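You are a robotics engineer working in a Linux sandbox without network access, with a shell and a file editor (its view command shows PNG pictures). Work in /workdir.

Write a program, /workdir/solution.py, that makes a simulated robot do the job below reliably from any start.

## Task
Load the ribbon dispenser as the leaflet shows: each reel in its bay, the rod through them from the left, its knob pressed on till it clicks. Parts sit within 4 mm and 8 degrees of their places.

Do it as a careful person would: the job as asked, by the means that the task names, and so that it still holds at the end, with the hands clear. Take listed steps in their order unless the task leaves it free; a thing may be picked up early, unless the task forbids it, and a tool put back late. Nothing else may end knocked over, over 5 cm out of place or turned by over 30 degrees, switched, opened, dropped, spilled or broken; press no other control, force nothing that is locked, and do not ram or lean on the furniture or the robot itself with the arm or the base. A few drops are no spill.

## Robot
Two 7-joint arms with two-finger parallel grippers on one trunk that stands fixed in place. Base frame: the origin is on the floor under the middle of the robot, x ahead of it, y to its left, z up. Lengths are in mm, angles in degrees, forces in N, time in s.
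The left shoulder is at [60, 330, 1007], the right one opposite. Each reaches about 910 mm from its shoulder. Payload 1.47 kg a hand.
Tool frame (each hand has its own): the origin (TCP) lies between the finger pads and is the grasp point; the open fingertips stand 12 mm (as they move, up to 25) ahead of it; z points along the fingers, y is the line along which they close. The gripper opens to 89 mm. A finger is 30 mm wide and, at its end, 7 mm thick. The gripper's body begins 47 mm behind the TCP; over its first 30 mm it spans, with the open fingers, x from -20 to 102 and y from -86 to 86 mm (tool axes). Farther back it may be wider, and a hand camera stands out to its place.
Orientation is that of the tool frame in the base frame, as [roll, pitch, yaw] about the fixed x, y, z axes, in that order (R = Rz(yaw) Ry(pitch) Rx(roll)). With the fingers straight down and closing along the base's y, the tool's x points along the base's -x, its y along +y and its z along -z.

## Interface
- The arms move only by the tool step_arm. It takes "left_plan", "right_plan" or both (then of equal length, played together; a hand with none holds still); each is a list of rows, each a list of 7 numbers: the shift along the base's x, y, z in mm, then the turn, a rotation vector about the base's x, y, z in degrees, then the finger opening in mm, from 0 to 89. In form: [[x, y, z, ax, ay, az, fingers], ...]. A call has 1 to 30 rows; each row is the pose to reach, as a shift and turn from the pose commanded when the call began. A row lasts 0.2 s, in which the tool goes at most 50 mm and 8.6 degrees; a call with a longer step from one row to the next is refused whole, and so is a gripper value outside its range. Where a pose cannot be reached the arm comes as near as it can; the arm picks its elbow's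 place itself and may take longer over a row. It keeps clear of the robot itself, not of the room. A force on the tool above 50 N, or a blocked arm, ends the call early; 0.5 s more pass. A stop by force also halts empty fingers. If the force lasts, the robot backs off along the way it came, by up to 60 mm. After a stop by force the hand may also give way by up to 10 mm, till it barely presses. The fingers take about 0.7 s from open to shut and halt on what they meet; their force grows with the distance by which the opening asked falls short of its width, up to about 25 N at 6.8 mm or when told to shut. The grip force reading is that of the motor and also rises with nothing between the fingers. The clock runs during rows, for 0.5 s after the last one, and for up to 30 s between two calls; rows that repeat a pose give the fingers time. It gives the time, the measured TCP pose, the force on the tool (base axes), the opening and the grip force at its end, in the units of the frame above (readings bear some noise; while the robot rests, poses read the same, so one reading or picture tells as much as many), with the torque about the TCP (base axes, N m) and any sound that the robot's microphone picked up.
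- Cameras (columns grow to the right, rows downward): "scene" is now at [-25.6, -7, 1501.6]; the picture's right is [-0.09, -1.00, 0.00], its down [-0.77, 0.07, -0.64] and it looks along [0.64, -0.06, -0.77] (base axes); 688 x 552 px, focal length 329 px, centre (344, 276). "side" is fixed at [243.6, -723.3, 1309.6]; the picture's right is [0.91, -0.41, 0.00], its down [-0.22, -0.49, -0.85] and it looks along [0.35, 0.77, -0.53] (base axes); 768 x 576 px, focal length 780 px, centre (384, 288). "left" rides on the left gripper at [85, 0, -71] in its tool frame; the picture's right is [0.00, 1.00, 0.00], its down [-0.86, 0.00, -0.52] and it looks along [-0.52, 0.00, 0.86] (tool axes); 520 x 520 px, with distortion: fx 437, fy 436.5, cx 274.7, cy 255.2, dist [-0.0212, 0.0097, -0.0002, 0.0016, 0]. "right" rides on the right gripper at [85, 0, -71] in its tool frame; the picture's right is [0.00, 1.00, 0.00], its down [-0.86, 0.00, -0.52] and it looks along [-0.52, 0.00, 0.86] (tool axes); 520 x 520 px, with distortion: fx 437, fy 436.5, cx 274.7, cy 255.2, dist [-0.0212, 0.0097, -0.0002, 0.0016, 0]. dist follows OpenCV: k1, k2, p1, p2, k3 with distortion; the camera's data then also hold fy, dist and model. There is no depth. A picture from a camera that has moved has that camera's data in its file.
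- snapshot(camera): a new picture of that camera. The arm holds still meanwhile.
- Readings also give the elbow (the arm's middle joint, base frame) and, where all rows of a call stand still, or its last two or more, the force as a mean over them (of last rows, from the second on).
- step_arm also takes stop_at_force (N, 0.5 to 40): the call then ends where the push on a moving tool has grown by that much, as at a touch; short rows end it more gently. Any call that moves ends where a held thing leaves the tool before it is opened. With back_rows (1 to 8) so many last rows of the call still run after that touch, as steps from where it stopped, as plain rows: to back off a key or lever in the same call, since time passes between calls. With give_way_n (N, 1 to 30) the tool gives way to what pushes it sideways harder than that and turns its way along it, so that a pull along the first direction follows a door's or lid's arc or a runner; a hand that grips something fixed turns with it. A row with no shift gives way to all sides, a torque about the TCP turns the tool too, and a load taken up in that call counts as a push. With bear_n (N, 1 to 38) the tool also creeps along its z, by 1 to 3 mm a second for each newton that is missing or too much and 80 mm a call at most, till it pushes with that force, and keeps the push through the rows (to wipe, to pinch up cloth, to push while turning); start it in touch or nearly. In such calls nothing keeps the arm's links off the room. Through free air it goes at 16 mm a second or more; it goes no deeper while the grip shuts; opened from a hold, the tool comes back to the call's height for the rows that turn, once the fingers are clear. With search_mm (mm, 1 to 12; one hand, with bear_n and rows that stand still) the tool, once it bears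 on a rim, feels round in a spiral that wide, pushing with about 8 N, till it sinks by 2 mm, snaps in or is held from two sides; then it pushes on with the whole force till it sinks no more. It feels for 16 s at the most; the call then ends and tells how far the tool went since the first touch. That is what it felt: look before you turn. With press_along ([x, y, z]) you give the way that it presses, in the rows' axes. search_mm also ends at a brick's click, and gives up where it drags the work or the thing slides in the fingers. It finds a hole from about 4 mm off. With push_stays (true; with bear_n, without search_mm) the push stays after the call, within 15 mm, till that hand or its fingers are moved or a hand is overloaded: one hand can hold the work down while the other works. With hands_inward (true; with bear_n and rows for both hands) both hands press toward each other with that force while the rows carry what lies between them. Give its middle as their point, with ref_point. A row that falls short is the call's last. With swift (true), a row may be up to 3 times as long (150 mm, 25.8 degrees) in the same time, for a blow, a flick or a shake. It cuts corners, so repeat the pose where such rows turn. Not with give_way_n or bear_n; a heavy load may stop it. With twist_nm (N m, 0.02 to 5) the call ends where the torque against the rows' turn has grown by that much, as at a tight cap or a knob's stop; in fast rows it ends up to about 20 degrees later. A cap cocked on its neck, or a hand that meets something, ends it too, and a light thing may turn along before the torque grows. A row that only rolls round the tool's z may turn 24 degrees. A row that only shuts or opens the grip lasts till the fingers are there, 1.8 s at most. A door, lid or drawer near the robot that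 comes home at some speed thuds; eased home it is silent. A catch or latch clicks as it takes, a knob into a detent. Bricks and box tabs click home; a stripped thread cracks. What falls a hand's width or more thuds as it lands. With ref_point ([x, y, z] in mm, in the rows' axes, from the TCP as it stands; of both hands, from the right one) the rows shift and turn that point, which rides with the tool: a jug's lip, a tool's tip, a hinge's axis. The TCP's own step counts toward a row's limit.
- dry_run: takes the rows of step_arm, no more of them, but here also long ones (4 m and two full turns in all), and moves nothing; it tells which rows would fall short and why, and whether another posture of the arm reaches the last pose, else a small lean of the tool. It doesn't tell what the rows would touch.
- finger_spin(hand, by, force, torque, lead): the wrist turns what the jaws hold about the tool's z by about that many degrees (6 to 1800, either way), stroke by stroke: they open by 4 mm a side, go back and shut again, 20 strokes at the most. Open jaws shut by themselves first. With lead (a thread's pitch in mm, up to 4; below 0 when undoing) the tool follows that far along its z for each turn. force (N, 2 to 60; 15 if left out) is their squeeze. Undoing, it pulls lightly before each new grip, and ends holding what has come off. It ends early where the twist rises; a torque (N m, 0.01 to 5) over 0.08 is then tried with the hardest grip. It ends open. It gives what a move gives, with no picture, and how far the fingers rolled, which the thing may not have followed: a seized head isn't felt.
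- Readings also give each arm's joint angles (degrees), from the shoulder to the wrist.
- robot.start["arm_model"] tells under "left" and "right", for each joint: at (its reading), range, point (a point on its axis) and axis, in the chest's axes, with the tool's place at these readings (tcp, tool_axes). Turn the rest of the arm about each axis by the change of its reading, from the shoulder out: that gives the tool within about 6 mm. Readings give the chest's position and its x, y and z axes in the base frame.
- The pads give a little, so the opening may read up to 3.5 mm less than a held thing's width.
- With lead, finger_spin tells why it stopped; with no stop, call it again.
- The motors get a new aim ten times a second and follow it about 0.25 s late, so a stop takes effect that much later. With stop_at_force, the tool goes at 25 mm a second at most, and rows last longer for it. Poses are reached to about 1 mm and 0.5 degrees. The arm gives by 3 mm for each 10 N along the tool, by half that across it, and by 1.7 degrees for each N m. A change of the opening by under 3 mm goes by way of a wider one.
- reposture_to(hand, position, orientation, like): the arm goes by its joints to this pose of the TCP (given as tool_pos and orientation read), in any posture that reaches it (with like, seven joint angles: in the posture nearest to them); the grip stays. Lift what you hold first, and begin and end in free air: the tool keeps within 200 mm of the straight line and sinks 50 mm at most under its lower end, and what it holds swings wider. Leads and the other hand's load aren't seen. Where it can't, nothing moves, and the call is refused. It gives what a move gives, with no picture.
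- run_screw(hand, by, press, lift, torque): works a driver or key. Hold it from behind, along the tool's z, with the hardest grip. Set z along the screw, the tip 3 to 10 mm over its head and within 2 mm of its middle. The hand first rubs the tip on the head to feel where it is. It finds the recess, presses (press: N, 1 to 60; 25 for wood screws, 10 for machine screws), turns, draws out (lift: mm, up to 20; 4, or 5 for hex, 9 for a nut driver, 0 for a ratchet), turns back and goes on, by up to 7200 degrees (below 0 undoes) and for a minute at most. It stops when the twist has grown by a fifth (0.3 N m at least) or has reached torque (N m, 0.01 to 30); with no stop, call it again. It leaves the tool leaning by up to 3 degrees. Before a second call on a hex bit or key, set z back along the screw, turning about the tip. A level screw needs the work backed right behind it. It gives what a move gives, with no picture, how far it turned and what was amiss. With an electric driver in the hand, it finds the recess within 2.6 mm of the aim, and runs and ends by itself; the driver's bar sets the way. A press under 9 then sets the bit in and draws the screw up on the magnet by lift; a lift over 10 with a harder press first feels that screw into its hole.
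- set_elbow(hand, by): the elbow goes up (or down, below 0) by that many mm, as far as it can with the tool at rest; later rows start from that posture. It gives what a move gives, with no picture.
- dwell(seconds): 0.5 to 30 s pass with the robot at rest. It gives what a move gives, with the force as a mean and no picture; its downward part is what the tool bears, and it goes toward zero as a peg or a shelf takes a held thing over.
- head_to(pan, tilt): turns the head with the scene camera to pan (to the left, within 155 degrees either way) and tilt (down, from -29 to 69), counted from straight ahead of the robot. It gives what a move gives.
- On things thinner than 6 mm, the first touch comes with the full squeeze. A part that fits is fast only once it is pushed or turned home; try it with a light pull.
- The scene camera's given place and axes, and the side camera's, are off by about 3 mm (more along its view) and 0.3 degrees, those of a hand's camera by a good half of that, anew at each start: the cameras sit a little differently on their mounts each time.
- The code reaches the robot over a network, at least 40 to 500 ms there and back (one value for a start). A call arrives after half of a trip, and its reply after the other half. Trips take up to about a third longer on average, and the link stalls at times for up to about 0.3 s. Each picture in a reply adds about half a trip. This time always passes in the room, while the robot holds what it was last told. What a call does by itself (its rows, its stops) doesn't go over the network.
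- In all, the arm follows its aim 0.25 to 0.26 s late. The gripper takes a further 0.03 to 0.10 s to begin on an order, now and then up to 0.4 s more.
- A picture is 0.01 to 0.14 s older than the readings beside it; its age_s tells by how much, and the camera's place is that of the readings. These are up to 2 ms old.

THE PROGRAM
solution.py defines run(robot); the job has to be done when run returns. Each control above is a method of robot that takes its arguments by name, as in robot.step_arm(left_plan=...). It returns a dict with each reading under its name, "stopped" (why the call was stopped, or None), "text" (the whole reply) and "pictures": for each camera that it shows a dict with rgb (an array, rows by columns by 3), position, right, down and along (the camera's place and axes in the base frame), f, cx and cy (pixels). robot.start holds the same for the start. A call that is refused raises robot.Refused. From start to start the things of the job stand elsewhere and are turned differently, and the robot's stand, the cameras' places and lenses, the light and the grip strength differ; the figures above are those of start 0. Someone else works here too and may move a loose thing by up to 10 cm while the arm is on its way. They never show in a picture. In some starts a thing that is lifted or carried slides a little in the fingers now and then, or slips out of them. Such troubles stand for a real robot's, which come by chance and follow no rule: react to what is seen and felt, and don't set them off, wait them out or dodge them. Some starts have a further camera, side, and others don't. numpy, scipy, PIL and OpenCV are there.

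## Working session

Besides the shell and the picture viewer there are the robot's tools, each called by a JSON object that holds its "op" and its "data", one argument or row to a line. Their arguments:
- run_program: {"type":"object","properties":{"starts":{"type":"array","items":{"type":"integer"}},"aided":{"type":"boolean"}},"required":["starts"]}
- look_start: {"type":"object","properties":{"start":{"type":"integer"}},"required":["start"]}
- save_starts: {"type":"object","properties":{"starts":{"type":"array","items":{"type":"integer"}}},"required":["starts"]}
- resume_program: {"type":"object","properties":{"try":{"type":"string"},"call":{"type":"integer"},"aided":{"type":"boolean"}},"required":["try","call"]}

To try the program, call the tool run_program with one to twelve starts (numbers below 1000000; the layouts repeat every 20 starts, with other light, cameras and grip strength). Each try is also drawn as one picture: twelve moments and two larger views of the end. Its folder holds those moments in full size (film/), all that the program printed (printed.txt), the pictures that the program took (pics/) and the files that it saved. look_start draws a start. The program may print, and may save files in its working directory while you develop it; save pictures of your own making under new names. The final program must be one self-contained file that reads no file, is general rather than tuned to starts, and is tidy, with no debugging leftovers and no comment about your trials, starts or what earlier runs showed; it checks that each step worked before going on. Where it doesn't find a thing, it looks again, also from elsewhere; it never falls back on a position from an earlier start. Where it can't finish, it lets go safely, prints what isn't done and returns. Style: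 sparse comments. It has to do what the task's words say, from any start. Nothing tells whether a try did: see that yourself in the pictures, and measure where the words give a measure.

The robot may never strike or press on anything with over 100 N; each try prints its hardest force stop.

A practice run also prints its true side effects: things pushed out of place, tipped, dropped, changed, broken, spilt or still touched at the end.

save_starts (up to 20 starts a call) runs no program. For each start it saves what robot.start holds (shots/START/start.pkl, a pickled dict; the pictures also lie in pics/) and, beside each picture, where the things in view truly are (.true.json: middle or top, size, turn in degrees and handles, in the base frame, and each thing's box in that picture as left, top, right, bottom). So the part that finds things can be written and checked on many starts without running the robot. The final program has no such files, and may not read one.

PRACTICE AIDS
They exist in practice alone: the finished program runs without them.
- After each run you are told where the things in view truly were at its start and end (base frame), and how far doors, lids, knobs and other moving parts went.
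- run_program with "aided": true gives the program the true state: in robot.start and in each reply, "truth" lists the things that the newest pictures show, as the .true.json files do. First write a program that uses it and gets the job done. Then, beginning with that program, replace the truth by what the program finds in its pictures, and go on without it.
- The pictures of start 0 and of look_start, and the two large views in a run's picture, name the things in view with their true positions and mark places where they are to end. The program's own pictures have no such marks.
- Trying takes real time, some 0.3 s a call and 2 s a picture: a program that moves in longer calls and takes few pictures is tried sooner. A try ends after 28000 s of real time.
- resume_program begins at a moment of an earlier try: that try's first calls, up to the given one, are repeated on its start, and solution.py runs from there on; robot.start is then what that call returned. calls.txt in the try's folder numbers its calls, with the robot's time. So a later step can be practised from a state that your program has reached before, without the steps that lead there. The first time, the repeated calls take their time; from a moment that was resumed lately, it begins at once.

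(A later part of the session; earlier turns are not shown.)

```bash
cd /workdir; cat dev/p2_see.py
```

```text
from p1_geom import *  #IMPORT


class Camera:
    """How a camera is off its given place, and its colour cast; till these are measured, it is rough."""

    def __init__(self, rough=False):
        self.error, self.tinge, self.rough = Pose(), np.zeros(2), rough


class View:
    """One picture, with the means to find and measure bodies in it."""

    def __init__(self, picture, camera, given, bodies, hands):
        self.camera, self.given, self.bodies, self.hands = camera, given, bodies, hands
        self.f = np.array([picture['f'], picture.get('fy', picture['f'])], float)
        self.c = np.array([picture['cx'], picture['cy']], float)
        rgb = np.asarray(picture['rgb'], np.float32)
        self.extent = np.array(rgb.shape[1::-1])
        if 'dist' in picture:
            K = np.r_[np.c_[np.diag(self.f), self.c], [Z]]
            maps = cv2.initUndistortRectifyMap(K, np.array(picture['dist'], float), None, K,
                                               rgb.shape[1::-1], cv2.CV_32FC1)
            rgb = cv2.remap(rgb, *maps, cv2.INTER_CUBIC, borderMode=cv2.BORDER_REPLICATE).clip(0, 255)
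        self.rgb = rgb  #DEV
        self.light = cv2.GaussianBlur((rgb / 255) ** 2.2, (0, 0), 0.7)
        log = np.log(cv2.GaussianBlur(rgb, (0, 0), 0.9) + 10)
        self.chroma, self.bright = log[..., ::2] - log[..., 1:2] - camera.tinge, log.mean(2)
        self.colours = {}

    @property
    def pose(self):
        return self.given @ self.camera.error

    def project(self, points):
        q = self.pose.inv() @ points
        return q[..., :2] / np.maximum(q[..., 2:], 1) * self.f + self.c

    def cast(self, pixel, z):
        pose = self.pose
        ray = pose.R @ np.r_[(pixel - self.c) / self.f, 1]
        return pose.p + ray * (z - pose.p[2]) / min(ray[2], -0.05)

    def scale(self, point):
        return self.f[0] / max((self.pose.inv() @ point)[2], 50)

    def sample(self, image, uv):
        u, v = np.clip(np.round(uv), 0, self.extent - 1).astype(int).T
        return image[v, u]

    def shows(self, points, *but):
        eye, uv = self.pose.p, self.project(points)
        seen = ((uv > 5) & (uv < self.extent - 6)).all(1)
        covers = [(b.shape, b.pose, -0.25) for b in self.bodies if b.local and b not in but]
        for shape, pose, grow in covers + [(shape, pose, 1.5) for shape, pose in self.hands]:
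            back = pose.inv()
            seen[seen] = ~shape.hides(back @ eye, back @ points[seen], grow)
        return seen

    def probe(self, image, body, points):
        points = body.pose @ points
        return self.sample(image, self.project(points[self.shows(points, body)]))

    def outline(self, body, pose, alone=False):
        """The body's edge points that should show, their pixels and their normals in the picture."""
        eye = pose.inv() @ self.pose.p
        points, tangents = body.shape.edges(eye)
        seen = ~body.shape.hides(eye, points)
        if not alone:
            seen[seen] = self.shows(pose @ points[seen], body)
        points, ahead = pose @ points[seen], pose @ (points + 0.1 * tangents)[seen]
        uv = self.project(points)
        return points, uv, unit(self.project(ahead) - uv)[:, ::-1] * (-1, 1)

    def edges(self, uv, normal, reach):
        """How far along each normal the four clearest edges lie, and how clear they are."""
        offsets = np.arange(-reach - 1.5, reach + 1.6, 0.5)
        profile = 0
        for aside in (-1.5, 0, 1.5):
            at = (uv + aside * normal[:, ::-1] * (-1, 1))[:, None] + offsets[:, None] * normal[:, None]
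            at = at.astype(np.float32)
            profile += cv2.remap(self.light, at[..., 0], at[..., 1], cv2.INTER_CUBIC,
                                 borderMode=cv2.BORDER_REPLICATE)
        slope = size(profile[:, 2:] - profile[:, :-2])
        before, here, after = slope[:, :-2], slope[:, 1:-1], slope[:, 2:]
        contrast = here / (size(profile[:, 2:-2]) + 0.1)
        clear = np.where((here >= before) & (here > after), contrast / (contrast + 0.08), 0)
        exact = offsets[2:-2] + 0.25 * np.clip((before - after) / (before - 2 * here + after - 1e-9), -1, 1)
        best = np.argsort(-clear, 1)[:, :4]
        return np.take_along_axis(exact, best, 1), np.take_along_axis(clear, best, 1)

    def colour(self, tint):
        """How like a tint each pixel is: log red/green, log blue/green, and the spread of both."""
        if tint not in self.colours:
            like = np.clip(2 - size((self.chroma - tint[:2]) / tint[2:]), 0, 1)
            if size(tint[:2]) < 0.2:
                like *= np.clip((self.bright - np.percentile(self.bright, 80) + 0.9) * 2, 0, 1)
            self.colours[tint] = like.astype(np.float32)
        return self.colours[tint]

    def table(self, near):
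        """The pixels that have the colour of the table top round a point."""
        cells = lattice(*[np.arange(-120, 121, 6)] * 2, [0]) + (*near[:2], TABLE)
        chroma = self.sample(self.chroma, self.project(cells[self.shows(cells)]))
        if len(chroma) < 50:
            raise Trouble('the table does not show')
        greenest = chroma[chroma[:, 0] <= np.percentile(chroma[:, 0], 40)]
        return size((self.chroma - np.median(greenest, 0)) / (0.08, 0.12)) < 1

    def vacancy(self, target):
        """A test for points near target: do they keep clear of all that shows and has no model?"""
        table = self.table(target.pose.p)
        known = [b for b in self.bodies if b is target or b.local and (b.level or b.carrier)]

        def bare(points):
            uv = self.project(points)
            free = self.sample(table, uv) | ((uv < 0) | (uv > self.extent)).any(1)
            for shape, pose in [(b.shape, b.pose) for b in known] + self.hands:
                free[~free] = shape.hides(pose.inv() @ self.pose.p, pose.inv() @ points[~free], 3)
            return free

        def vacant(points):
            for share in (0, 0.5, 1):
                points = points[~bare(points - share * np.outer(points[:, 2] - TABLE, Z))]
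            return len(points) < 3
        return vacant

    def match(self, body):
        """From 0 to 1: how well the picture bears out the body's pose."""
        _, uv, normal = self.outline(body, body.pose)
        skin, moat = (self.probe(self.colour(body.tint), body, points) for points in (body.shape.skin, body.shape.moat))
        if len(uv) < 15 or not body.level and (body.pose @ body.shape.corners)[:, 2].min() < TABLE - 8:
            return 0.0
        offset, clear = self.edges(uv, normal, 2)
        tinted = min(1, 0.3 + 1.4 * (skin.sum() + 0.5) / (len(skin) + 1))
        apart = 1 - 0.5 * moat.sum() / (len(moat) + 1)
        return (clear * np.exp(-0.5 * offset ** 2)).max(1).mean() * tinted * apart

    def spots(self, body, near, within, most):
        """Places on the table where there is a patch of the body's colour and size."""
        family = [b for b in self.bodies if body in (b, b.carrier)]
        like, r = np.max([self.colour(b.tint) for b in family], 0), body.radius * self.scale(near)
        patch = cv2.GaussianBlur(like, (0, 0), 0.6 * r) - cv2.GaussianBlur(like, (0, 0), 1.5 * r)
        peaks = (patch > 0.06) & (patch >= cv2.dilate(patch, np.ones((int(r) * 2 + 1,) * 2)))
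        v, u = np.nonzero(peaks)
        places = [self.cast(np.array([u[i], v[i]]), TABLE + body.middle) for i in np.argsort(-patch[v, u])]
        places = [p for p in places if size((p - near)[:2]) < within]
        return [p for p in places if self.shows(p[None] + 8 * Z, *family)[0]][:most]

    def evidence(self, body, blur):
        """Maps of edges in eight directions, and one of the body's colour."""
        feature = np.dstack([self.bright, 1.5 * self.chroma]).astype(np.float32)
        gx, gy = (cv2.Sobel(feature, cv2.CV_32F, *d) / 8 for d in ((1, 0), (0, 1)))
        along = [size(gx * np.cos(t) + gy * np.sin(t)) for t in np.arange(8) * np.pi / 8]
        maps, kernel = [], np.ones((int(blur) * 2 + 1,) * 2)
        for i in range(8):
            edge = np.maximum(along[i] - along[i - 4], 0).astype(np.float32)
            maps.append(cv2.GaussianBlur(cv2.dilate(edge / (edge + 0.03), kernel), (0, 0), blur))
        return np.array(maps + [self.colour(body.tint)])

    def guesses(self, body, maps, spot, lies, span, step):
        """The best place round a spot for each way the body may lie."""
        camera, found = self.pose, []
        square = lattice(*[np.arange(-span, span + 0.1, step)] * 2, [0])
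        for R, heights in lies:
            rise = body.middle if isinstance(body, Stand) else 0
            centres = [self.cast(self.project(spot), TABLE + h + rise) - rise * Z for h in heights]
            places = np.vstack([square + c for c in centres])
            pose = Pose(np.mean(centres, 0), R)
            points, _, normal = self.outline(body, pose, alone=True)
            skip = len(points) // 100 + 1
            kind = np.round(np.arctan2(normal[::skip, 1], normal[::skip, 0]) * 8 / np.pi).astype(int) % 8
            n, m = len(kind), len(body.shape.skin)
            spokes = (np.r_[points[::skip], pose @ body.shape.skin] - pose.p) @ camera.R
            q = (camera.inv() @ places).astype(np.float32)[:, None] + spokes.astype(np.float32)
            u, v = (np.clip(q[..., i] / q[..., 2] * self.f[i] + self.c[i] + 0.5, 0, self.extent[i] - 1).astype(int)
                    for i in (0, 1))
            score = maps[np.r_[kind, [8] * m], v, u] @ np.r_[[1 / n] * n, [0.4 / m] * m]
            found.append((score.max(), Pose(places[score.argmax()], R)))
        return found

    def choose(self, body, guesses, reach, needed):
        before, best = body.local, (needed, None)
        for _, pose in sorted(guesses, key=lambda guess: -guess[0])[:6]:
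            body.pose = pose
            fit([body], [self], (reach + 3, 4, 2))
            best = max(best, (self.match(body), body.local), key=lambda pair: pair[0])
        body.local = best[1] or before
        self.best = best[0]  #DEV
        return best[1] is not None

    def find(self, body, near, within, needed):
        step = 4.0 if body.level else 2.5
        blur = max(1.0, 0.5 * step * self.scale(near))
        maps, guesses = self.evidence(body, blur), []
        for spot in self.spots(body, near, within, 6 if isinstance(body, Rod) else 2):
            guesses += self.guesses(body, maps, spot, body.lies(), 0.7 * body.radius, step)
        return self.choose(body, guesses, max(3, 2 * blur), needed)

    def find_near(self, body, rotations, needed):
        middle = body.pose.p
        lies = [(R, middle[2] - TABLE + np.array([-5, 0, 5])) for R in rotations]
        guesses = self.guesses(body, self.evidence(body, 3), middle, lies, 16, 2)
        return self.choose(body, guesses, 6, needed)

    def hole(self, knob):
        """Above 0 if the end of the knob that faces the camera is the one with the hole."""
        eye = knob.pose.inv() @ self.pose.p
        inner, outer = (self.sample(self.bright, self.project(knob.pose @ knob.shape.ring(12 * np.sign(eye[0]), r)[0]))
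                        for r in (2.5, 6.6))
        return np.median(outer) - np.median(inner) - 0.15

    def find_leaflet(self, leaflet, near):
        lies = [(turn(yaw * Z), [0.0]) for yaw in range(-105, -74, 3)]
        guesses = self.guesses(leaflet, self.evidence(leaflet, 1.5), near, lies, 220, 6)
        return self.choose(leaflet, guesses, 3, 0.4)


def best_step(J, offsets, clear, prior, moved, reach):
    """Of many starting points, the step that lays the most model edges on picture edges."""
    n, k = J.shape
    outer = (J[:, :, None] * J[:, None]).reshape(n, -1)
    scatter = np.linalg.cholesky(np.linalg.inv(J.T @ J * k / n / (reach / 2) ** 2 + 4 * np.diag(prior)))
    steps = np.random.default_rng(0).normal(size=(60 if reach > 2 else 1, k)) @ scatter.T
    steps[0] = 0
    for width in np.geomspace(max(0.8, reach / 3), 0.7, 7):
        miss = (offsets - (steps @ J.T)[..., None]).astype(np.float32)
        like = clear * np.exp(-0.5 * (miss / np.float32(width)) ** 2)
        pick = like.argmax(2)[..., None]
        miss, weight = (np.take_along_axis(a, pick, 2)[..., 0] for a in (miss, like))
        stiffness = (weight @ outer).reshape(-1, k, k) + np.diag(prior)
        steps += np.linalg.solve(stiffness, ((weight * miss) @ J - prior * (moved + steps))[..., None])[..., 0]
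    return steps[(weight.sum(1) - (moved + steps) ** 2 @ prior).argmax()]


def fit(bodies, views, reaches=(5, 3, 2), camera=None):
    """Moves the bodies, and the camera on its mount if one is given, till model and picture edges agree."""
    n = 6 * len(bodies)
    rough = not camera and any(view.camera.rough for view in views)
    slack = [(20, 20, 4 if rough else 0.001, 0.001, 0.001, 20) if b.level else (10, 10, 10, 8, 8, 8) for b in bodies]
    for body in bodies:
        if body.level and not rough:
            body.drop()
    prior = 1 / np.r_[np.ravel(slack), [2.5] * 3 + [0.2] * 3 if camera else []] ** 2
    for reach in reaches:
        found = []
        for view, (i, body) in itertools.product(views, enumerate(bodies)):
            points, uv, normal = view.outline(body, body.pose)
            if len(uv):
                q, lean = view.pose.inv() @ points, normal * view.f
                pull = np.c_[lean, -(lean * q[:, :2]).sum(1) / q[:, 2]] / q[:, 2:]
                outer = pull @ view.pose.R.T
                J = np.zeros((len(uv), len(prior)))
                J[:, 6 * i:6 * i + 6] = np.c_[outer, np.radians(np.cross(points - body.pose.p, outer))]
                if view.camera is camera:
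                    J[:, n:] = -np.c_[pull, np.radians(np.cross(q, pull))]
                found.append((J, *view.edges(uv, normal, reach)))
        if not found:
            return
        moved = np.r_[np.zeros(n), Pose().step_to(camera.error) if camera else []]
        step = best_step(*map(np.vstack, zip(*found)), prior, moved, reach)
        for body, pose in [(b, b.pose.nudged(step[6 * i:6 * i + 6])) for i, b in enumerate(bodies)]:
            body.pose = pose
        if camera:
            camera.error = camera.error @ Pose().nudged(step[n:])


def fingertip(gap):
    return np.interp(gap, (0, 22, 54, 62, 75, 89), (24.5, 25, 22.2, 21, 17.5, 12))


def hand_boxes(gap):
    """The gripper as boxes in the tool frame; the first two are the ends of the fingers."""
    tip, y = fingertip(gap), gap / 2
    boxes = [(-15, 15, y, y + 7, tip - 22, tip), (-15, 15, y, y + 17, tip - 45, tip - 16),
             (-20, 20, y, y + 42, -80, tip - 45)]
    boxes = [(x0, x1, side * y0, side * y1, z0, z1) for x0, x1, y0, y1, z0, z1 in boxes for side in (1, -1)]
    return boxes + [(-40, 40, -50, 50, -110, -60), (-50, 50, -50, 50, -300, -100),
                    (-78, -40, -30, 30, -155, -95), (50, 102, -16, 16, -100, -55)]


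def hand_shape(gap, parts):
    shape = Shape()
    for box in hand_boxes(gap)[:parts]:
        shape.box(*box, edges=False)
    return shape


@functools.lru_cache(None)
def hand_points(gap):
    return np.vstack([lattice(*[np.linspace(a, b, int(abs(b - a) / (6 if i < 2 else 20)) + 2)
                                for a, b in np.reshape(box, (3, 2))]) for i, box in enumerate(hand_boxes(gap))])
```

```bash
cd /workdir; cat dev/p1_geom.py; cat dev/p3_arm.py
```

```text
"""Loads the ribbon dispenser: three reels into their bays, the rod from the left, then the knob."""
import collections
import contextlib
import functools
import itertools

import cv2
import numpy as np
from scipy.spatial import ConvexHull
from scipy.spatial.transform import Rotation

X, Y, Z = np.eye(3)
TABLE, CELL = 740.0, 4
GRID = np.arange(330, 900, CELL), np.arange(-600, 500, CELL)

# The stand's x runs from its left wall to its right one; the x of a round part is its axis.
WALL, HOLE, SEAT = 54.5, 52.0, 49.5
REEL, KNOB, SHAFT = 27.0, 11.0, 4.0
SHOULDER, TIP = 12.0, 138.5
HOME = TIP - SHOULDER

# Where fingers close on a part: the middle along its axis, half the length they may cover, and their gap.
Hold = collections.namedtuple('Hold', 'x span width by_ends')


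class Trouble(Exception):
    pass


def turn(v):
    return cv2.Rodrigues(np.radians(np.asarray(v, float)))[0]


def angles(R):
    return Rotation.from_matrix(R).as_rotvec(degrees=True)


def wrap(a):
    return (a + 180) % 360 - 180


def size(v):
    return np.linalg.norm(v, axis=-1)


def unit(v):
    return v / (size(v)[..., None] + 1e-9)


def heading(v):
    return np.degrees(np.arctan2(v[1], v[0]))


def between(a, b):
    return np.degrees(np.arctan2(size(np.cross(a, b)), a @ b))


def swing(a, b):
    """The least rotation that takes direction a to direction b."""
    return turn(unit(np.cross(a, b)) * between(a, b))


def lattice(*ranges):
    return np.stack(np.meshgrid(*ranges, indexing='ij'), -1).reshape(-1, len(ranges))


CELLS = lattice(*GRID, [TABLE])


class Pose:
    def __init__(self, p=(0, 0, 0), R=np.eye(3)):
        self.p, self.R = np.array(p, float), np.array(R, float)

    def __matmul__(self, other):
        if isinstance(other, Pose):
            return Pose(self @ other.p, self.R @ other.R)
        return np.asarray(other, float) @ self.R.T + self.p

    def __add__(self, shift):
        return Pose(self.p + shift, self.R)

    def inv(self):
        return Pose(-self.p @ self.R, self.R.T)

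    def nudged(self, step):
        return Pose(self.p + step[:3], turn(step[3:]) @ self.R)

    def step_to(self, other):
        return np.r_[other.p - self.p, angles(other.R @ self.R.T)]

    def near(self, other, mm, degrees):
        step = self.step_to(other)
        return size(step[:3]) < mm and size(step[3:]) < degrees

    @property
    def axis(self):
        return self.R[:, 0]

    @property
    def yaw(self):
        return heading(self.axis)


def cell(points):
    return tuple(np.searchsorted(GRID[i][:-1], points[..., i] - CELL / 2) for i in (0, 1))


def flat(p, yaw):
    return Pose(p, turn(yaw * Z))


class Shape:
    """Convex solids, with points along the edges that a camera can see on them."""

    def __init__(self, step=2.0):
        self.step = step
        self.solids, self.cones = [], []
        self.points = self.tangents = self.corners = self.skin = self.moat = np.zeros((0, 3))

    def add(self, points, tangents):
        self.points = np.r_[self.points, points]
        self.tangents = np.r_[self.tangents, np.broadcast_to(tangents, points.shape)]

    def spread(self, a, b):
        n = max(1, int(size(b - a) / self.step + 0.3))
        return a + np.outer((np.arange(n) + 0.5) / n, b - a)

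    def line(self, a, b):
        a, b = np.array(a, float), np.array(b, float)
        self.add(self.spread(a, b), unit(b - a))

    def ring(self, x, r, z=0.0, n=None):
        n = n or int(6.3 * r / self.step) + 6
        t = np.arange(n) * 2 * np.pi / n
        c, s = np.cos(t), np.sin(t)
        return np.c_[np.full(n, x), r * c, z + r * s], np.c_[0 * t, -s, c]

    def solid(self, corners):
        self.solids.append(np.unique(ConvexHull(corners).equations.round(5), axis=0))
        self.corners = np.r_[self.corners, corners]

    def prism(self, x0, x1, outline, edges=True):
        a, b = (np.c_[np.full(len(outline), x), outline] for x in (x0, x1))
        self.solid(np.r_[a, b])
        for i in range(len(outline) if edges else 0):
            for p, q in ((a[i - 1], a[i]), (b[i - 1], b[i]), (a[i], b[i])):
                if max(p[2], q[2]) > 0:
                    self.line(p, q)

    def box(self, x0, x1, y0, y1, z0, z1, edges=True):
        self.prism(x0, x1, [(y0, z0), (y1, z0), (y1, z1), (y0, z1)], edges)

    def lathe(self, profile, rings):
        self.solid(np.vstack([self.ring(x, r, n=20)[0] for x, r in profile]))
        self.cones += list(zip(profile, profile[1:]))
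        for i in rings:
            self.add(*self.ring(*profile[i]))

    def edges(self, eye):
        """Fixed edges, and the outlines of round surfaces as seen from eye."""
        points, tangents = [self.points], [self.tangents]
        for (x0, r0), (x1, r1) in self.cones:
            c = (r0 + (eye[0] - x0) * (r1 - r0) / (x1 - x0)) / (size(eye[1:]) + 1e-9)
            if abs(c) < 1:
                for t in np.arctan2(eye[2], eye[1]) + np.array([-1, 1]) * np.arccos(c):
                    out = np.array([0, np.cos(t), np.sin(t)])
                    a, b = x0 * X + r0 * out, x1 * X + r1 * out
                    points.append(self.spread(a, b))
                    tangents.append(np.broadcast_to(unit(b - a), points[-1].shape))
        return np.vstack(points), np.vstack(tangents)

    def hides(self, eye, points, grow=-0.25):
        hidden = np.zeros(len(points), bool)
        for planes in self.solids:
            start = planes[:, :3] @ eye + planes[:, 3] - grow
            rate = (points - eye) @ planes[:, :3].T + 1e-9
            t = -start / rate
            hidden |= np.where(rate < 0, t, 0).max(1) < np.where(rate > 0, t, 1).min(1)
        return hidden

    def distance(self, points):
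        return min((points @ s[:, :3].T + s[:, 3]).max(1).min() for s in self.solids)


class Body:
    """A thing of the job; one that is held or loaded rides with its carrier."""

    level, half, tilt, sure, berth, height = False, 11.0, 10, 0.42, 0.0, 50.0
    headings = 20, 50, -10, 90, -50, -90, 130, 170, -160, -130

    def __init__(self, name, step):
        self.name, self.shape = name, Shape(step)
        self.local, self.carrier, self.hold, self.cramped, self.laid = None, None, None, False, []

    @property
    def pose(self):
        return self.carrier.pose @ self.local if self.carrier else self.local

    @pose.setter
    def pose(self, pose):
        self.local = self.carrier.pose.inv() @ pose if self.carrier else pose

    @property
    def held(self):
        return bool(self.carrier) and (not isinstance(self.carrier, Body) or self.carrier.held)

    @property
    def holds(self):
        return Hold(0, self.half, round(2 * self.radius), False), Hold(0, 0.7 * self.radius, round(2 * self.half), True)

    @property
    def width(self):
        return self.hold.width

    def ride(self, carrier):
        pose, self.carrier = self.pose, carrier
        self.pose = pose

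    def drop(self):
        x, y, z = self.pose.p
        self.pose = flat((x, y, TABLE if self.level else min(z, TABLE + HOLE)), self.pose.yaw)


class Stand(Body):
    level, radius, middle, sure, height, tint = True, 45.0, 25.0, 0.35, 75.0, (0.21, -0.33, 0.09, 0.13)

    def __init__(self):
        super().__init__('stand', 2.5)
        s = self.shape
        s.box(-68, 68, -42, 42, 0, 13)
        for side, divider in ((-1, -23.3), (1, 15.35)):
            s.box(side * 44.5, side * WALL, -19.8, 19.8, 13, 67.7)
            rail = [(9.2, 13), (30, 13), (30, 35.3), (26.1, 35.3), (9.2, 21.1)]
            s.prism(-44.4, 44.4, np.array(rail) * (side, 1))
            s.box(divider - 1.4, divider + 1.4, -30, 30, 13, 41.7)
            for x in (44.5, WALL):
                s.add(*s.ring(side * x, 5.8, HOLE))
        self.foot = lattice(np.linspace(-68, 68, 9), np.linspace(-42, 42, 5), [0])
        s.skin = np.r_[lattice(np.linspace(-62, 62, 9), [-36, 36], [11]),
                       lattice([-51, 51], [-14, 0, 14], [25, 66])]

    def lies(self):
        return [(turn(yaw * Z), [0.0]) for yaw in range(0, 360, 6)]


class Leaflet(Body):
    level, radius, middle, berth, tint = True, 130.0, 130.0, 11.0, (0.04, -0.08, 0.07, 0.08)

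    def __init__(self):
        super().__init__('leaflet', 8.0)
        s = self.shape
        s.prism(-210, 210, [(0, 0), (143, 265), (195, 265), (195, 0)], edges=False)
        face = [(-209, 0, 1), (-209, 143, 265), (209, 143, 265), (209, 0, 1)]
        for i in range(4):
            s.line(face[i - 1], face[i])
        s.skin = np.array([(x, 143 * t, 265 * t) for x, t in lattice(np.linspace(-195, 195, 9), [0.04, 0.45, 0.95])])


class Reel(Body):
    radius, middle, perch, sunk, berth, height = REEL, 35.0, 32.0, 17.0, 1.2, 74.0

    def __init__(self, name, width, bay, tint):
        super().__init__(name, 2.5)
        self.half, self.place, self.tint = width / 2, Pose((bay, 0, SEAT)), tint
        s, inner = self.shape, self.half - 1.5
        for side in (-1, 1):
            s.lathe(sorted([(side * self.half, REEL), (side * inner, REEL)]), [0, 1])
            for r in (5.7, 8.8, 16):
                s.add(*s.ring(side * self.half, r))
        s.lathe([(-inner, 24.2), (inner, 24.2)], [0, 1])
        s.skin = np.vstack([s.ring(x * inner, 22, n=12)[0] for x in (-1, 0, 1)])

    def lies(self):
        rolling = [(turn(yaw * Z), [27, 38, 50, 64, 92]) for yaw in range(0, 180, 10)]
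        leaning = [(turn(yaw * Z) @ turn(pitch * Y), [30, 48, 66, 84])
                   for yaw in range(0, 360, 20) for pitch in (25, 55)]
        return rolling + leaning + [(turn(90 * Y), self.half + np.array([0, 12, 24, 42, 66]))]


class Rod(Body):
    radius, middle, perch, sunk, tint, tilt = KNOB, 22.0, 23.0, 1.5, (0.03, -0.05, 0.06, 0.08), 20
    place, headings = Pose((-WALL - SHOULDER, 0, HOLE - 0.5)), (-90, -60, -120, -30, -150, 90, 60, 120)
    holds = Hold(0, 11, 22, False), Hold(62, 20, 8, False), Hold(112, 12, 8, False)

    def __init__(self):
        super().__init__('rod', 2.5)
        s = self.shape
        s.lathe([(-12, 7.8), (-9.3, KNOB), (9.3, KNOB), (SHOULDER, 7.8)], [0, 1, 2, 3])
        s.lathe([(SHOULDER, SHAFT), (TIP - 6.4, SHAFT), (TIP, 1.8)], [])
        s.add(*s.ring(TIP, 1.8, n=16))
        s.skin = np.r_[s.ring(-6, 7, n=6)[0], s.ring(6, 7, n=6)[0], np.outer(np.linspace(20, 130, 12), X)]
        s.moat = np.r_[lattice(np.linspace(25, 125, 6), [-9, 9], [0]), lattice([-6, 6], [-16, 16], [0])]

    def lies(self):
        slopes = ((1.5, [12, 26, 51]), (-14, [12]), (12, [36]))
        return [(turn(yaw * Z) @ turn(pitch * Y), heights) for yaw in range(0, 360, 3) for pitch, heights in slopes]


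class Knob(Body):
    """Its hole opens toward its x."""

    radius, middle, perch, sunk, sure, tint = KNOB, 20.0, 16.0, 6.0, 0.36, (-0.68, -0.03, 0.2, 0.1)
    place = flat((WALL + 13.5, 0, HOLE - 0.7), 180)

    def __init__(self):
        super().__init__('knob', 1.5)
        s = self.shape
        s.lathe([(-12, 8.1), (-9.1, KNOB), (9.1, KNOB), (12, 8.1)], [0, 1, 2, 3])
        s.skin = np.r_[s.ring(-8, 8.5, n=8)[0], s.ring(8, 8.5, n=8)[0]]

    def lies(self):
        rolling = [(turn(yaw * Z), [11, 23, 51]) for yaw in range(0, 180, 15)]
        leaning = [(turn(yaw * Z) @ turn(45 * Y), [14]) for yaw in range(0, 360, 20)]
        return rolling + leaning + [(turn(90 * Y), [12, 22])]
from p2_see import *  #IMPORT


def tool(yaw, tilt=0.0):
    """Fingers down with the camera toward yaw; tilt raises the camera's side."""
    return turn(yaw * Z) @ turn(-tilt * Y) @ np.diag([1.0, -1, -1])


def placing(grip, point, direction):
    """The tool pose that sets a part, held at grip, on point with its axis along direction."""
    tilt = wrap(2 * heading(grip.axis[::2])) / 2 if abs(grip.axis[1]) < 0.7 else 0
    R = tool(heading(direction) - heading(tool(0, tilt) @ grip.axis), tilt)
    R = swing(R @ grip.axis, direction) @ R
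    return Pose(point - R @ grip.p, R)


def camera_pose(picture):
    axes = np.c_[picture['right'], picture['down'], picture['along']]
    return Pose(picture['position'], Rotation.from_matrix(axes).as_matrix())


class Link:
    """Calls the robot, keeps its latest readings and listens for a click."""

    def __init__(self, robot):
        self.robot, self.readings, self.clicked = robot, robot.start, False

    def __call__(self, control, **arguments):
        try:
            reply = getattr(self.robot, control)(**arguments)
        except self.robot.Refused as refusal:
            raise Trouble(f'{control} was refused: {refusal}')
        if control != 'snapshot':
            self.readings = reply
        self.clicked |= any(sound in str(reply.get('heard')) for sound in ('snap', 'click'))
        dev_call(control, arguments, reply)  #DEV
        return reply


class Arm:
    def __init__(self, link, name):
        self.link, self.name = link, name
        self.sense = 1 if name == 'right' else -1
        start = link.readings
        self.model = {key: np.array(value) for key, value in start['arm_model'][name].items()}
        self.chest = np.array(start['chest position'])
        self.shoulder = self.chest + self.model['point'][0]
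        self.rest = Pose((350, -430 * self.sense, TABLE + 290), tool(70 * self.sense))
        self.camera = Camera(rough=True)
        self.mount = self.pose.inv() @ camera_pose(link('snapshot', camera=name)['pictures'][name])
        self.aim, self.opening, self.load, self.width, self.origin = self.pose, 89, None, 0, None

    def read(self, key):
        return np.array(self.link.readings[f'{self.name}_{key}'], float)

    @property
    def pose(self):
        return Pose(self.read('tool_pos'), Rotation.from_euler('xyz', self.read('orientation'), True).as_matrix())

    @property
    def gap(self):
        return float(self.read('finger_gap'))

    @property
    def touches(self):
        return size(self.read('ft_force')) > 2.2

    @property
    def twisted(self):
        joints, (low, high) = self.read('joint angles'), self.model['range'].T
        return abs(joints[2]) > 60 or np.minimum(joints - low, high - joints).min() < 4

    def forward(self, joints):
        model, link, points, axes = self.model, Pose(self.chest), [], []
        for axis, point, angle in zip(unit(model['axis']), model['point'], joints - model['at']):
            points.append(link @ point)
            axes.append(link.R @ axis)
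            R = turn(axis * angle)
            link = link @ Pose(point - R @ point, R)
        return link @ Pose(model['tcp'], model['tool_axes'].T), np.array(points), np.array(axes)

    def posture(self, goal):
        """Joint angles for goal with the elbow up, or None."""
        bearing = heading(goal.p - self.shoulder)
        joints = np.array([self.sense * bearing, 25, 0, 100, 0, 55, self.sense * wrap(bearing - goal.yaw)])
        for _ in range(25):
            pose, points, axes = self.forward(joints)
            miss = pose.step_to(goal) * np.repeat([1, 3.5], 3)
            if size(miss) < 1:
                joints[6] = wrap(joints[6])
                return joints
            J = np.c_[np.radians(np.cross(axes, pose.p - points)), 3.5 * axes].T
            J[:, 2] = 0
            change = np.linalg.solve(J.T @ J + 0.03 * np.eye(7), J.T @ miss)
            joints += change * min(1, 20 / np.abs(change).max())
        return None

    def reaches(self, goal, spare=1.0):
        wrist = goal @ (-150 * Z) - self.shoulder
        joints, (low, high) = self.posture(goal + 15 * spare * unit(wrist)), self.model['range'].T
        return joints is not None and np.minimum(joints - low, high - joints).min() > 18 * spare

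    def spin(self, pose, wrist=0.0):
        """The tool's yaw, counted so that the last joint never has to pass its stop."""
        middle = heading(pose.p - self.shoulder) - self.sense * wrist
        return middle + wrap(heading(np.cross(Z, pose.R[:, 1])) - middle)

    def path(self, start, goal, speed=28.0):
        first = self.spin(start, self.read('joint angles')[6] if start is self.aim else 0)
        spin = self.spin(goal) - first
        if size(goal.p - start.p) < 80 and abs(wrap(spin)) < 15:
            spin = wrap(spin)
        upright = turn(-first * Z) @ start.R
        lean = angles(turn(-(first + spin) * Z) @ goal.R @ upright.T)
        n = int(max(size(goal.p - start.p) / speed, (abs(spin) + size(lean)) / 5.3)) + 1
        t = np.arange(1, n + 1) / n
        return [Pose(start.p + (goal.p - start.p) * s, turn((first + spin * s) * Z) @ turn(lean * s) @ upright)
                for s in t - 0.09 * np.sin(2 * np.pi * t)]

    def play(self, poses, **stops):
        """Runs through poses; tells whether it got to their end."""
        while poses:
            part, poses = poses[:30], poses[30:]
            rows = [[*map(float, self.aim.step_to(pose)), self.opening] for pose in part]
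            stopped = self.link('step_arm', **{f'{self.name}_plan': rows}, **stops)['stopped']
            miss = part[-1].step_to(self.pose)
            short = size(miss[:3]) > 12 or size(miss[3:]) > 4
            self.aim = self.pose if stopped or short else part[-1]
            if stopped or short:
                if self.load:
                    self.link('dwell', seconds=0.5)
                    self.check_load()
                return False
        return True

    def move(self, *goals):
        poses = [self.aim]
        for goal in goals:
            if size(poses[-1].step_to(goal)) > 0.5:
                poses += self.path(poses[-1], goal, 22 if self.load else 28)
        if not self.play(poses[1:] + poses[-1:] * 2):
            raise Trouble(f'the {self.name} arm was stopped on its way')
        self.aim = self.aim.nudged(0.5 * self.aim.step_to(self.pose))
        self.check_load()

    def settle(self, goal, within, across=np.zeros(3)):
        """Corrects the pose while the hand is free; along the direction across it has to be twice as exact."""
        for _ in range(8):
            miss = self.pose.step_to(goal)
            if self.touches or max(np.abs(miss[:3]).max(), 2 * abs(miss[:3] @ across), 1.6 * size(miss[3:])) < within:
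                break
            if size(miss) > 6:
                self.move(goal)
            elif not self.play([self.aim.nudged(0.7 * miss)] * 2):
                raise Trouble(f'the {self.name} arm was stopped')

    def feel(self, shift, force=3.0, speed=2.0):
        """A straight move that ends at a touch; tells whether it went all the way."""
        n = int(size(shift) / speed) + 1
        free = self.play([self.aim + shift * i / n for i in range(1, n + 1)], stop_at_force=force)
        self.check_load()
        return free

    def relax(self):
        """Takes back any push that the hand exerts."""
        self.play([self.pose] * 3)
        self.check_load()

    def fingers(self, opening):
        self.opening = opening
        if abs(self.gap - opening) > 2:
            self.play([self.aim] * 3)

    def take(self, body, width):
        self.fingers(0)
        if abs(self.gap - width) > 4:
            self.fingers(min(89, width + 22))
            raise Trouble(f'the fingers missed the {body.name}')
        body.ride(self)
        self.load, self.width, self.origin = body, self.gap, None

    def release(self, carrier=None):
        body, self.load = self.load, None
        body.ride(carrier)
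        self.fingers(min(89, int(self.width) + 20))

    def check_load(self):
        if self.load and self.gap < max(self.width - 8, self.width / 2):
            body = self.load
            self.release()
            body.drop()
            raise Trouble(f'the {body.name} slipped out of the fingers')

    def straighten(self):
        """Takes the rest pose with the elbow up."""
        orientation = Rotation.from_matrix(self.rest.R).as_euler('xyz', True)
        self.link('reposture_to', hand=self.name, position=self.rest.p.tolist(),
                  orientation=orientation.tolist(), like=self.posture(self.rest).tolist())
        self.aim = self.pose
```

```bash
cd /workdir; cat runs/030_start3006/printed.txt; ls runs/030_start3006; ls runs/030_start3006/pics | tail -90 | tr '\n' ' '; cat dev/h.py; cat dev/p0_dev.py; cat dev/build.py; cat dev/ed.py
```

```text
While pressing the knob on: the stand is not where it was.
While pressing the knob on: the stand is not where it was.
While pressing the knob on: the stand is not where it was.
While pressing the knob on: the stand is not where it was.
While pressing the knob on: the stand is not where it was.
The dispenser is loaded.
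calls.txt
film
film.png
pics
printed.txt
solution.py
262_left.json 262_left.png 267_left.json 267_left.png 276_left.json 276_left.png 289_scene.json 289_scene.png 292_right.json 292_right.png 296_right.json 296_right.png 300_right.json 300_right.png 311_right.json 311_right.png 315_right.json 315_right.png 327_right.json 327_right.png 330_scene.json 330_scene.png 333_right.json 333_right.png 337_right.json 337_right.png 341_right.json 341_right.png 351_right.json 351_right.png 355_right.json 355_right.png 366_right.json 366_right.png 370_scene.json 370_scene.png 373_right.json 373_right.png 376_right.json 376_right.png 380_right.json 380_right.png 391_right.json 391_right.png 395_right.json 395_right.png 406_right.json 406_right.png 409_scene.json 409_scene.png 412_right.json 412_right.png 416_right.json 416_right.png 420_right.json 420_right.png 429_right.json 429_right.png 434_right.json 434_right.png 445_right.json 445_right.png 448_scene.json 448_scene.png 451_right.json 451_right.png 454_right.json 454_right.png 458_right.json 458_right.png 467_right.json 467_right.png 471_right.json 471_right.png 483_right.json 483_right.png 486_scene.json 486_scene.png 489_right.json 489_right.png 493_right.json 493_right.png 497_right.json 497_right.png 506_right.json 506_right.png 514_right.json 514_right.png 536_right.json 536_right.png import sys; sys.path.insert(0,'/workdir/dev')
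import os; os.chdir('/workdir/v')
import builtins, pickle, json, time
import numpy as np
for n in ('dev_call','dev_note','dev_print','dev_image','dev_trouble'): setattr(builtins,n,lambda *a,**k:None)
from p4_job import *
np.set_printoptions(suppress=True,linewidth=200,precision=1)
class Fake:
    class Refused(Exception): pass
    def __init__(s,n): s.start=pickle.load(open(f'/workdir/shots/{n}/start.pkl','rb'))
    def snapshot(s,camera): return s.start
def things(n):
    T={}
    for cam in('scene','left','right','side'):
        try:
            for t in json.load(open(f'/workdir/shots/{n}/pics/000_{cam}.true.json'))['things']: T[t['name']+(str(t['size'][2]) if 'reel' in t['name'] else '')]=t
        except FileNotFoundError: pass
    return list(T.values())
def world(n):
    from tu import truth
    j=Job(Fake(n)); T=things(n)
    for b in j.bodies: b.local=truth(T,b)
    v=j.snap.__func__
    hands=[(hand_shape(a.gap,10),a.pose) for a in j.arms]
    p=j.link.readings['pictures']['scene']; j.overview=View(p,Camera(),camera_pose(p),j.bodies,hands)
    if not j.leaflet.local: j.overview.find_leaflet(j.leaflet,j.stand.pose.p+150*X)
    return j

import glob,re
def shot(run,call):
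    d=glob.glob(f'/workdir/runs/{run}')[0]
    snaps=[int(l.split()[0]) for l in open(d+'/calls.txt') if 'snapshot' in l]
    f=[x for x in sorted(glob.glob(d+'/pics/*.png')) if not os.path.basename(x).startswith('000')][snaps.index(call)]
    p=json.load(open(f[:-3]+'json')); p['rgb']=cv2.imread(f)[...,::-1].copy()
    return p,json.load(open(f'{d}/read{call:03d}.json'))
def logged(run,call):
    """job with the state that the log shows at that call"""
    d=glob.glob(f'/workdir/runs/{run}')[0]
    j=Job(Fake(int(d.split('start')[1])%20)); num=lambda s:np.array(s.split(),float)
    order=[]
    for l in open(d+'/log.txt'):
        if l.startswith('  '):
            if int(l.split()[0])>call: break
            if 'snapshot' in l: cam=l.split()[3]
            continue
        m=re.search(r'(stand|red reel|pink reel|purple reel|rod|knob|leaflet) \[([^\]]*)\] yaw (\S+) pitch (\S+) match \[([^\]]*)\](.*)',l)
        if not m: continue
        if l.startswith('calibrate'):
            a=getattr(j,cam); a.camera=Camera(); a.camera.error=Pose().nudged(num(l[l.index('[')+1:l.index(']')]))
        b=[b for b in j.bodies if b.name==m[1]][0]
        if num(m[5]).min()<0.33: continue
        b.carrier=None; b.local=Pose(num(m[2]),turn(float(m[3])*Z)@turn(-float(m[4])*Y))
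        if l.startswith('verify'): b.ride(j.stand)
    return j
def replay(j,run,call,arm=None):
    p,r=shot(run,call); rd=dict(r['read']); rd['pictures']={arm.name if arm else 'scene':p}
    j.link.robot.dwell=lambda seconds:rd; j.link.robot.snapshot=lambda camera:rd
    j.link.readings=rd
    for a in j.arms: a.aim=a.pose
    return j.snap(arm)
def show(v,*bodies,name='a'):
    im=cv2.resize(v.rgb.astype(np.uint8),None,fx=2,fy=2,interpolation=cv2.INTER_CUBIC)
    for b in bodies:
        for q in v.outline(b,b.pose)[1]: cv2.circle(im,tuple(np.round(q*2+.5).astype(int).tolist()),1,(255,255,0),-1)
    cv2.imwrite(f'/workdir/v/{name}.png',im[...,::-1])


import pickle, time, json
np.set_printoptions(suppress=True, linewidth=250, precision=2)
class DEV: log = open('log.txt', 'w'); n = 0; k = 0; truth = None; click = False; job = None; t0 = time.process_time(); stop = STOP_AT_TROUBLE
def dev_print(*a): print(*a, file=DEV.log, flush=True)
def dev_start(job): DEV.job = job
def dev_clicked(): return DEV.click
def dev_call(control, args, r):
    DEV.n += 1
    if r.get('truth'): DEV.truth = r['truth']
    extra = {k: v for k, v in r.items() if k in ('sound', 'sounds') or not (k.startswith(('left', 'right', 'chest', 'head')) or k in ('stopped', 'text', 'time_s', 'pictures', 'truth'))}
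    if 'click' in r['text']: DEV.click = True
    if control == 'step_arm':
        for h in ('left', 'right'):
            if h + '_plan' in args:
                p = args[h + '_plan']
                dev_print(f"  {DEV.n} {r['time_s']} {h} n{len(p)}", np.array(p[-1]).round(1), args.get('stop_at_force', ''), '->', r[h + '_tool_pos'], 'F', r.get(h + '_mean force', r[h + '_ft_force']), 'gap', r[h + '_finger_gap'], 'J', np.round(r[h + '_joint angles']).astype(int)[[2, 3, 6]], r['stopped'] or '', extra or '')
    elif control != 'dwell' or extra: dev_print(f"  {DEV.n} {r.get('time_s')} {control}", args.get('camera', ''), extra or '', f'cpu {time.process_time() - DEV.t0:.0f}')
    if control == 'dwell': DEV.read = {k: v for k, v in r.items() if k not in ('pictures', 'truth')}
    if control == 'snapshot' and hasattr(DEV, 'read'):
        DEV.read['F'] = 0
        json.dump({'read': DEV.read, 'truth': r.get('truth')}, open(f'read{DEV.n:03d}.json', 'w'), default=lambda a: np.asarray(a).tolist())
def dev_truth(b):
    for t in DEV.truth or []:
        n = t['name']
        if 'reel' in n: n = {18: 'red', 34: 'pink', 26: 'purple'}[t['size'][2]] + ' reel'
        if {'ribbon dispenser stand': 'stand', 'dispenser rod': 'rod', 'rod knob': 'knob'}.get(n, n) == b.name: return t['centre'], t['yaw'], t['tilt']
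def dev_note(what, body, *views):
    P = body.pose
    dev_print(what, body.name, P.p, f'yaw {P.yaw:.2f} pitch {np.degrees(np.arcsin(P.axis[2])):.2f}', 'match', np.array([v.match(body) for v in views]), ('local', body.local.p, np.degrees(body.local.axis)) if body.carrier else '', dev_truth(body) or '')
    for v in views[:2]:
        im = cv2.resize(v.rgb.astype(np.uint8), None, fx=2, fy=2, interpolation=cv2.INTER_CUBIC)
        for q in v.outline(body, P)[1]: cv2.circle(im, tuple(np.round(q * 2 + .5).astype(int).tolist()), 1, (0, 0, 255) if body.name in ('stand', 'leaflet', 'rod') else (255, 255, 0), -1)
        DEV.k += 1
        cv2.imwrite(f'o{DEV.n:03d}_{DEV.k:03d}_{what.split()[0]}_{body.name.split()[0]}.jpg', im[..., ::-1])
def dev_image(name, a): cv2.imwrite(f'o{DEV.n:03d}_{name}.png', cv2.resize(np.clip(a[::-1, ::-1] * 2 + 60 * (a[::-1, ::-1] > 0), 0, 255).astype(np.uint8), None, fx=3, fy=3, interpolation=cv2.INTER_NEAREST))
def dev_check(job, arm, *bodies):
    if not CHECKS: return
    v = job.snap(arm); old = [b.local for b in bodies]
    for b in bodies: fit([b], [v], (4, 3, 2)); dev_note('check', b, v)
    dev_print('rel', bodies[1].pose.inv() @ bodies[0].pose.p)
    for b, o in zip(bodies, old): b.local = o
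def dev_trouble(t):
    dev_print('TROUBLE', t)
    if DEV.stop: raise SystemError(str(t))
def dev_end(job):
    for b in job.loaded(): dev_print('END', b.name, b.local.p)
import sys,re
final='final' in sys.argv
out=''
for f in('p1_geom','p2_see','p3_arm','p4_job'):
    s=open(f'/workdir/dev/{f}.py').read()
    s=''.join(l for l in s.splitlines(True) if '#IMPORT' not in l and not(final and '#DEV' in l))
    out+=s.strip('\n')+'\n\n\n'
out=out.rstrip('\n')+'\n'
if not final: out+=f"\nSTOP_AT_TROUBLE={'stop' in sys.argv}\nCHECKS={'checks' in sys.argv}\n"+open('/workdir/dev/p0_dev.py').read()
out=re.sub(r'\n{4,}','\n\n\n',out)
open('/workdir/solution.py','w').write(out); compile(out,'solution.py','exec'); print(len(out.splitlines()),'lines')
import re
def sub(f,*pairs):
    s=open(f).read()
    for a,b in pairs:
        assert s.count(a)==1,(f,s.count(a),a[:70])
        s=s.replace(a,b)
    open(f,'w').write(s)
def method(f,name,new):
    s=open(f).read()
    m=list(re.finditer(r'^    def %s\(.*?(?=^    def |^    @|^class |^def |\Z)'%name,s,re.S|re.M))
    assert len(m)==1,(name,len(m))
    tail=m[0][0][len(m[0][0].rstrip('\n')):]
    s=s[:m[0].start()]+(new.strip('\n')+tail if new else '')+s[m[0].end():]
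    open(f,'w').write(s)
P1,P2,P3,P4=(f'/workdir/dev/{n}.py' for n in('p1_geom','p2_see','p3_arm','p4_job'))
```

```bash
cd /workdir; cat runs/030_start3000/printed.txt; ls runs/030_start3000/pics | tail -60 | tr '\n' ' '; grep -n -i "leaves\|left the\|slip" runs/030_start3000/calls.txt | head; tail -5 runs/030_start3000/calls.txt | cut -c1-300
```

```text
While pressing the knob on: the knob slipped out of the fingers.
While pressing the knob on: the knob was not found.
While pressing the knob on: the knob was not found.
While pressing the knob on: the knob was not found.
Stopped, since the knob was not found. Not done: pressing the knob on.
283_right.json 283_right.png 287_scene.json 287_scene.png 290_right.json 290_right.png 293_scene.json 293_scene.png 295_scene.json 295_scene.png 298_right.json 298_right.png 302_right.json 302_right.png 307_right.json 307_right.png 311_left.json 311_left.png 316_right.json 316_right.png 323_right.json 323_right.png 327_scene.json 327_scene.png 330_right.json 330_right.png 333_scene.json 333_scene.png 335_scene.json 335_scene.png 339_right.json 339_right.png 343_right.json 343_right.png 346_right.json 346_right.png 353_left.json 353_left.png 358_right.json 358_right.png 365_right.json 365_right.png 370_scene.json 370_scene.png 374_right.json 374_right.png 378_scene.json 378_scene.png 380_scene.json 380_scene.png 383_right.json 383_right.png 386_right.json 386_right.png 390_right.json 390_right.png 397_left.json 397_left.png 401_right.json 401_right.png 358 800.0 s step_arm
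359 803.8 s step_arm
360 804.9 s dwell
361 805.0 s snapshot
362 809.2 s step_arm
```

```bash
cd /workdir; python -c "
import cv2,numpy as np
d='runs/030_start3006/pics/'
ims=[cv2.imread(d+f'{n}_right.png') for n in (311,467,506,514)]
cv2.imwrite('/tmp/m.png',np.vstack([np.hstack(ims[:2]),np.hstack(ims[2:])]))
"; for n in 311 467 506 514; do cat runs/030_start3006/pics/${n}_right.json | tr -d '\n ' | cut -c1-400; echo; done
```

```text
{"position":[605.4,-19.3,861.8],"right":[0.9999,0.0131,0.0022],"down":[0.0062,-0.6054,0.7959],"along":[0.0117,-0.7959,-0.6054],"f":437.0,"cx":274.7,"cy":255.2,"fy":436.5,"dist":[-0.0212,0.0097,-0.0002,0.0016,0],"model":"radial","age_s":0.1}

{"position":[605.2,-19.5,860.9],"right":[0.9999,0.0119,-0.0021],"down":[0.0088,-0.6094,0.7928],"along":[0.0081,-0.7928,-0.6095],"f":437.0,"cx":274.7,"cy":255.2,"fy":436.5,"dist":[-0.0212,0.0097,-0.0002,0.0016,0],"model":"radial","age_s":0.111}

{"position":[605.6,-39.8,890.9],"right":[0.9999,0.0088,-0.0024],"down":[0.0087,-0.8355,0.5494],"along":[0.0028,-0.5494,-0.8356],"f":437.0,"cx":274.7,"cy":255.2,"fy":436.5,"dist":[-0.0212,0.0097,-0.0002,0.0016,0],"model":"radial","age_s":0.087}

{"position":[605.1,-42.1,877.3],"right":[0.9998,0.018,-0.0004],"down":[0.0156,-0.857,0.515],"along":[0.009,-0.5149,-0.8572],"f":437.0,"cx":274.7,"cy":255.2,"fy":436.5,"dist":[-0.0212,0.0097,-0.0002,0.0016,0],"model":"radial","age_s":0.09}
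```

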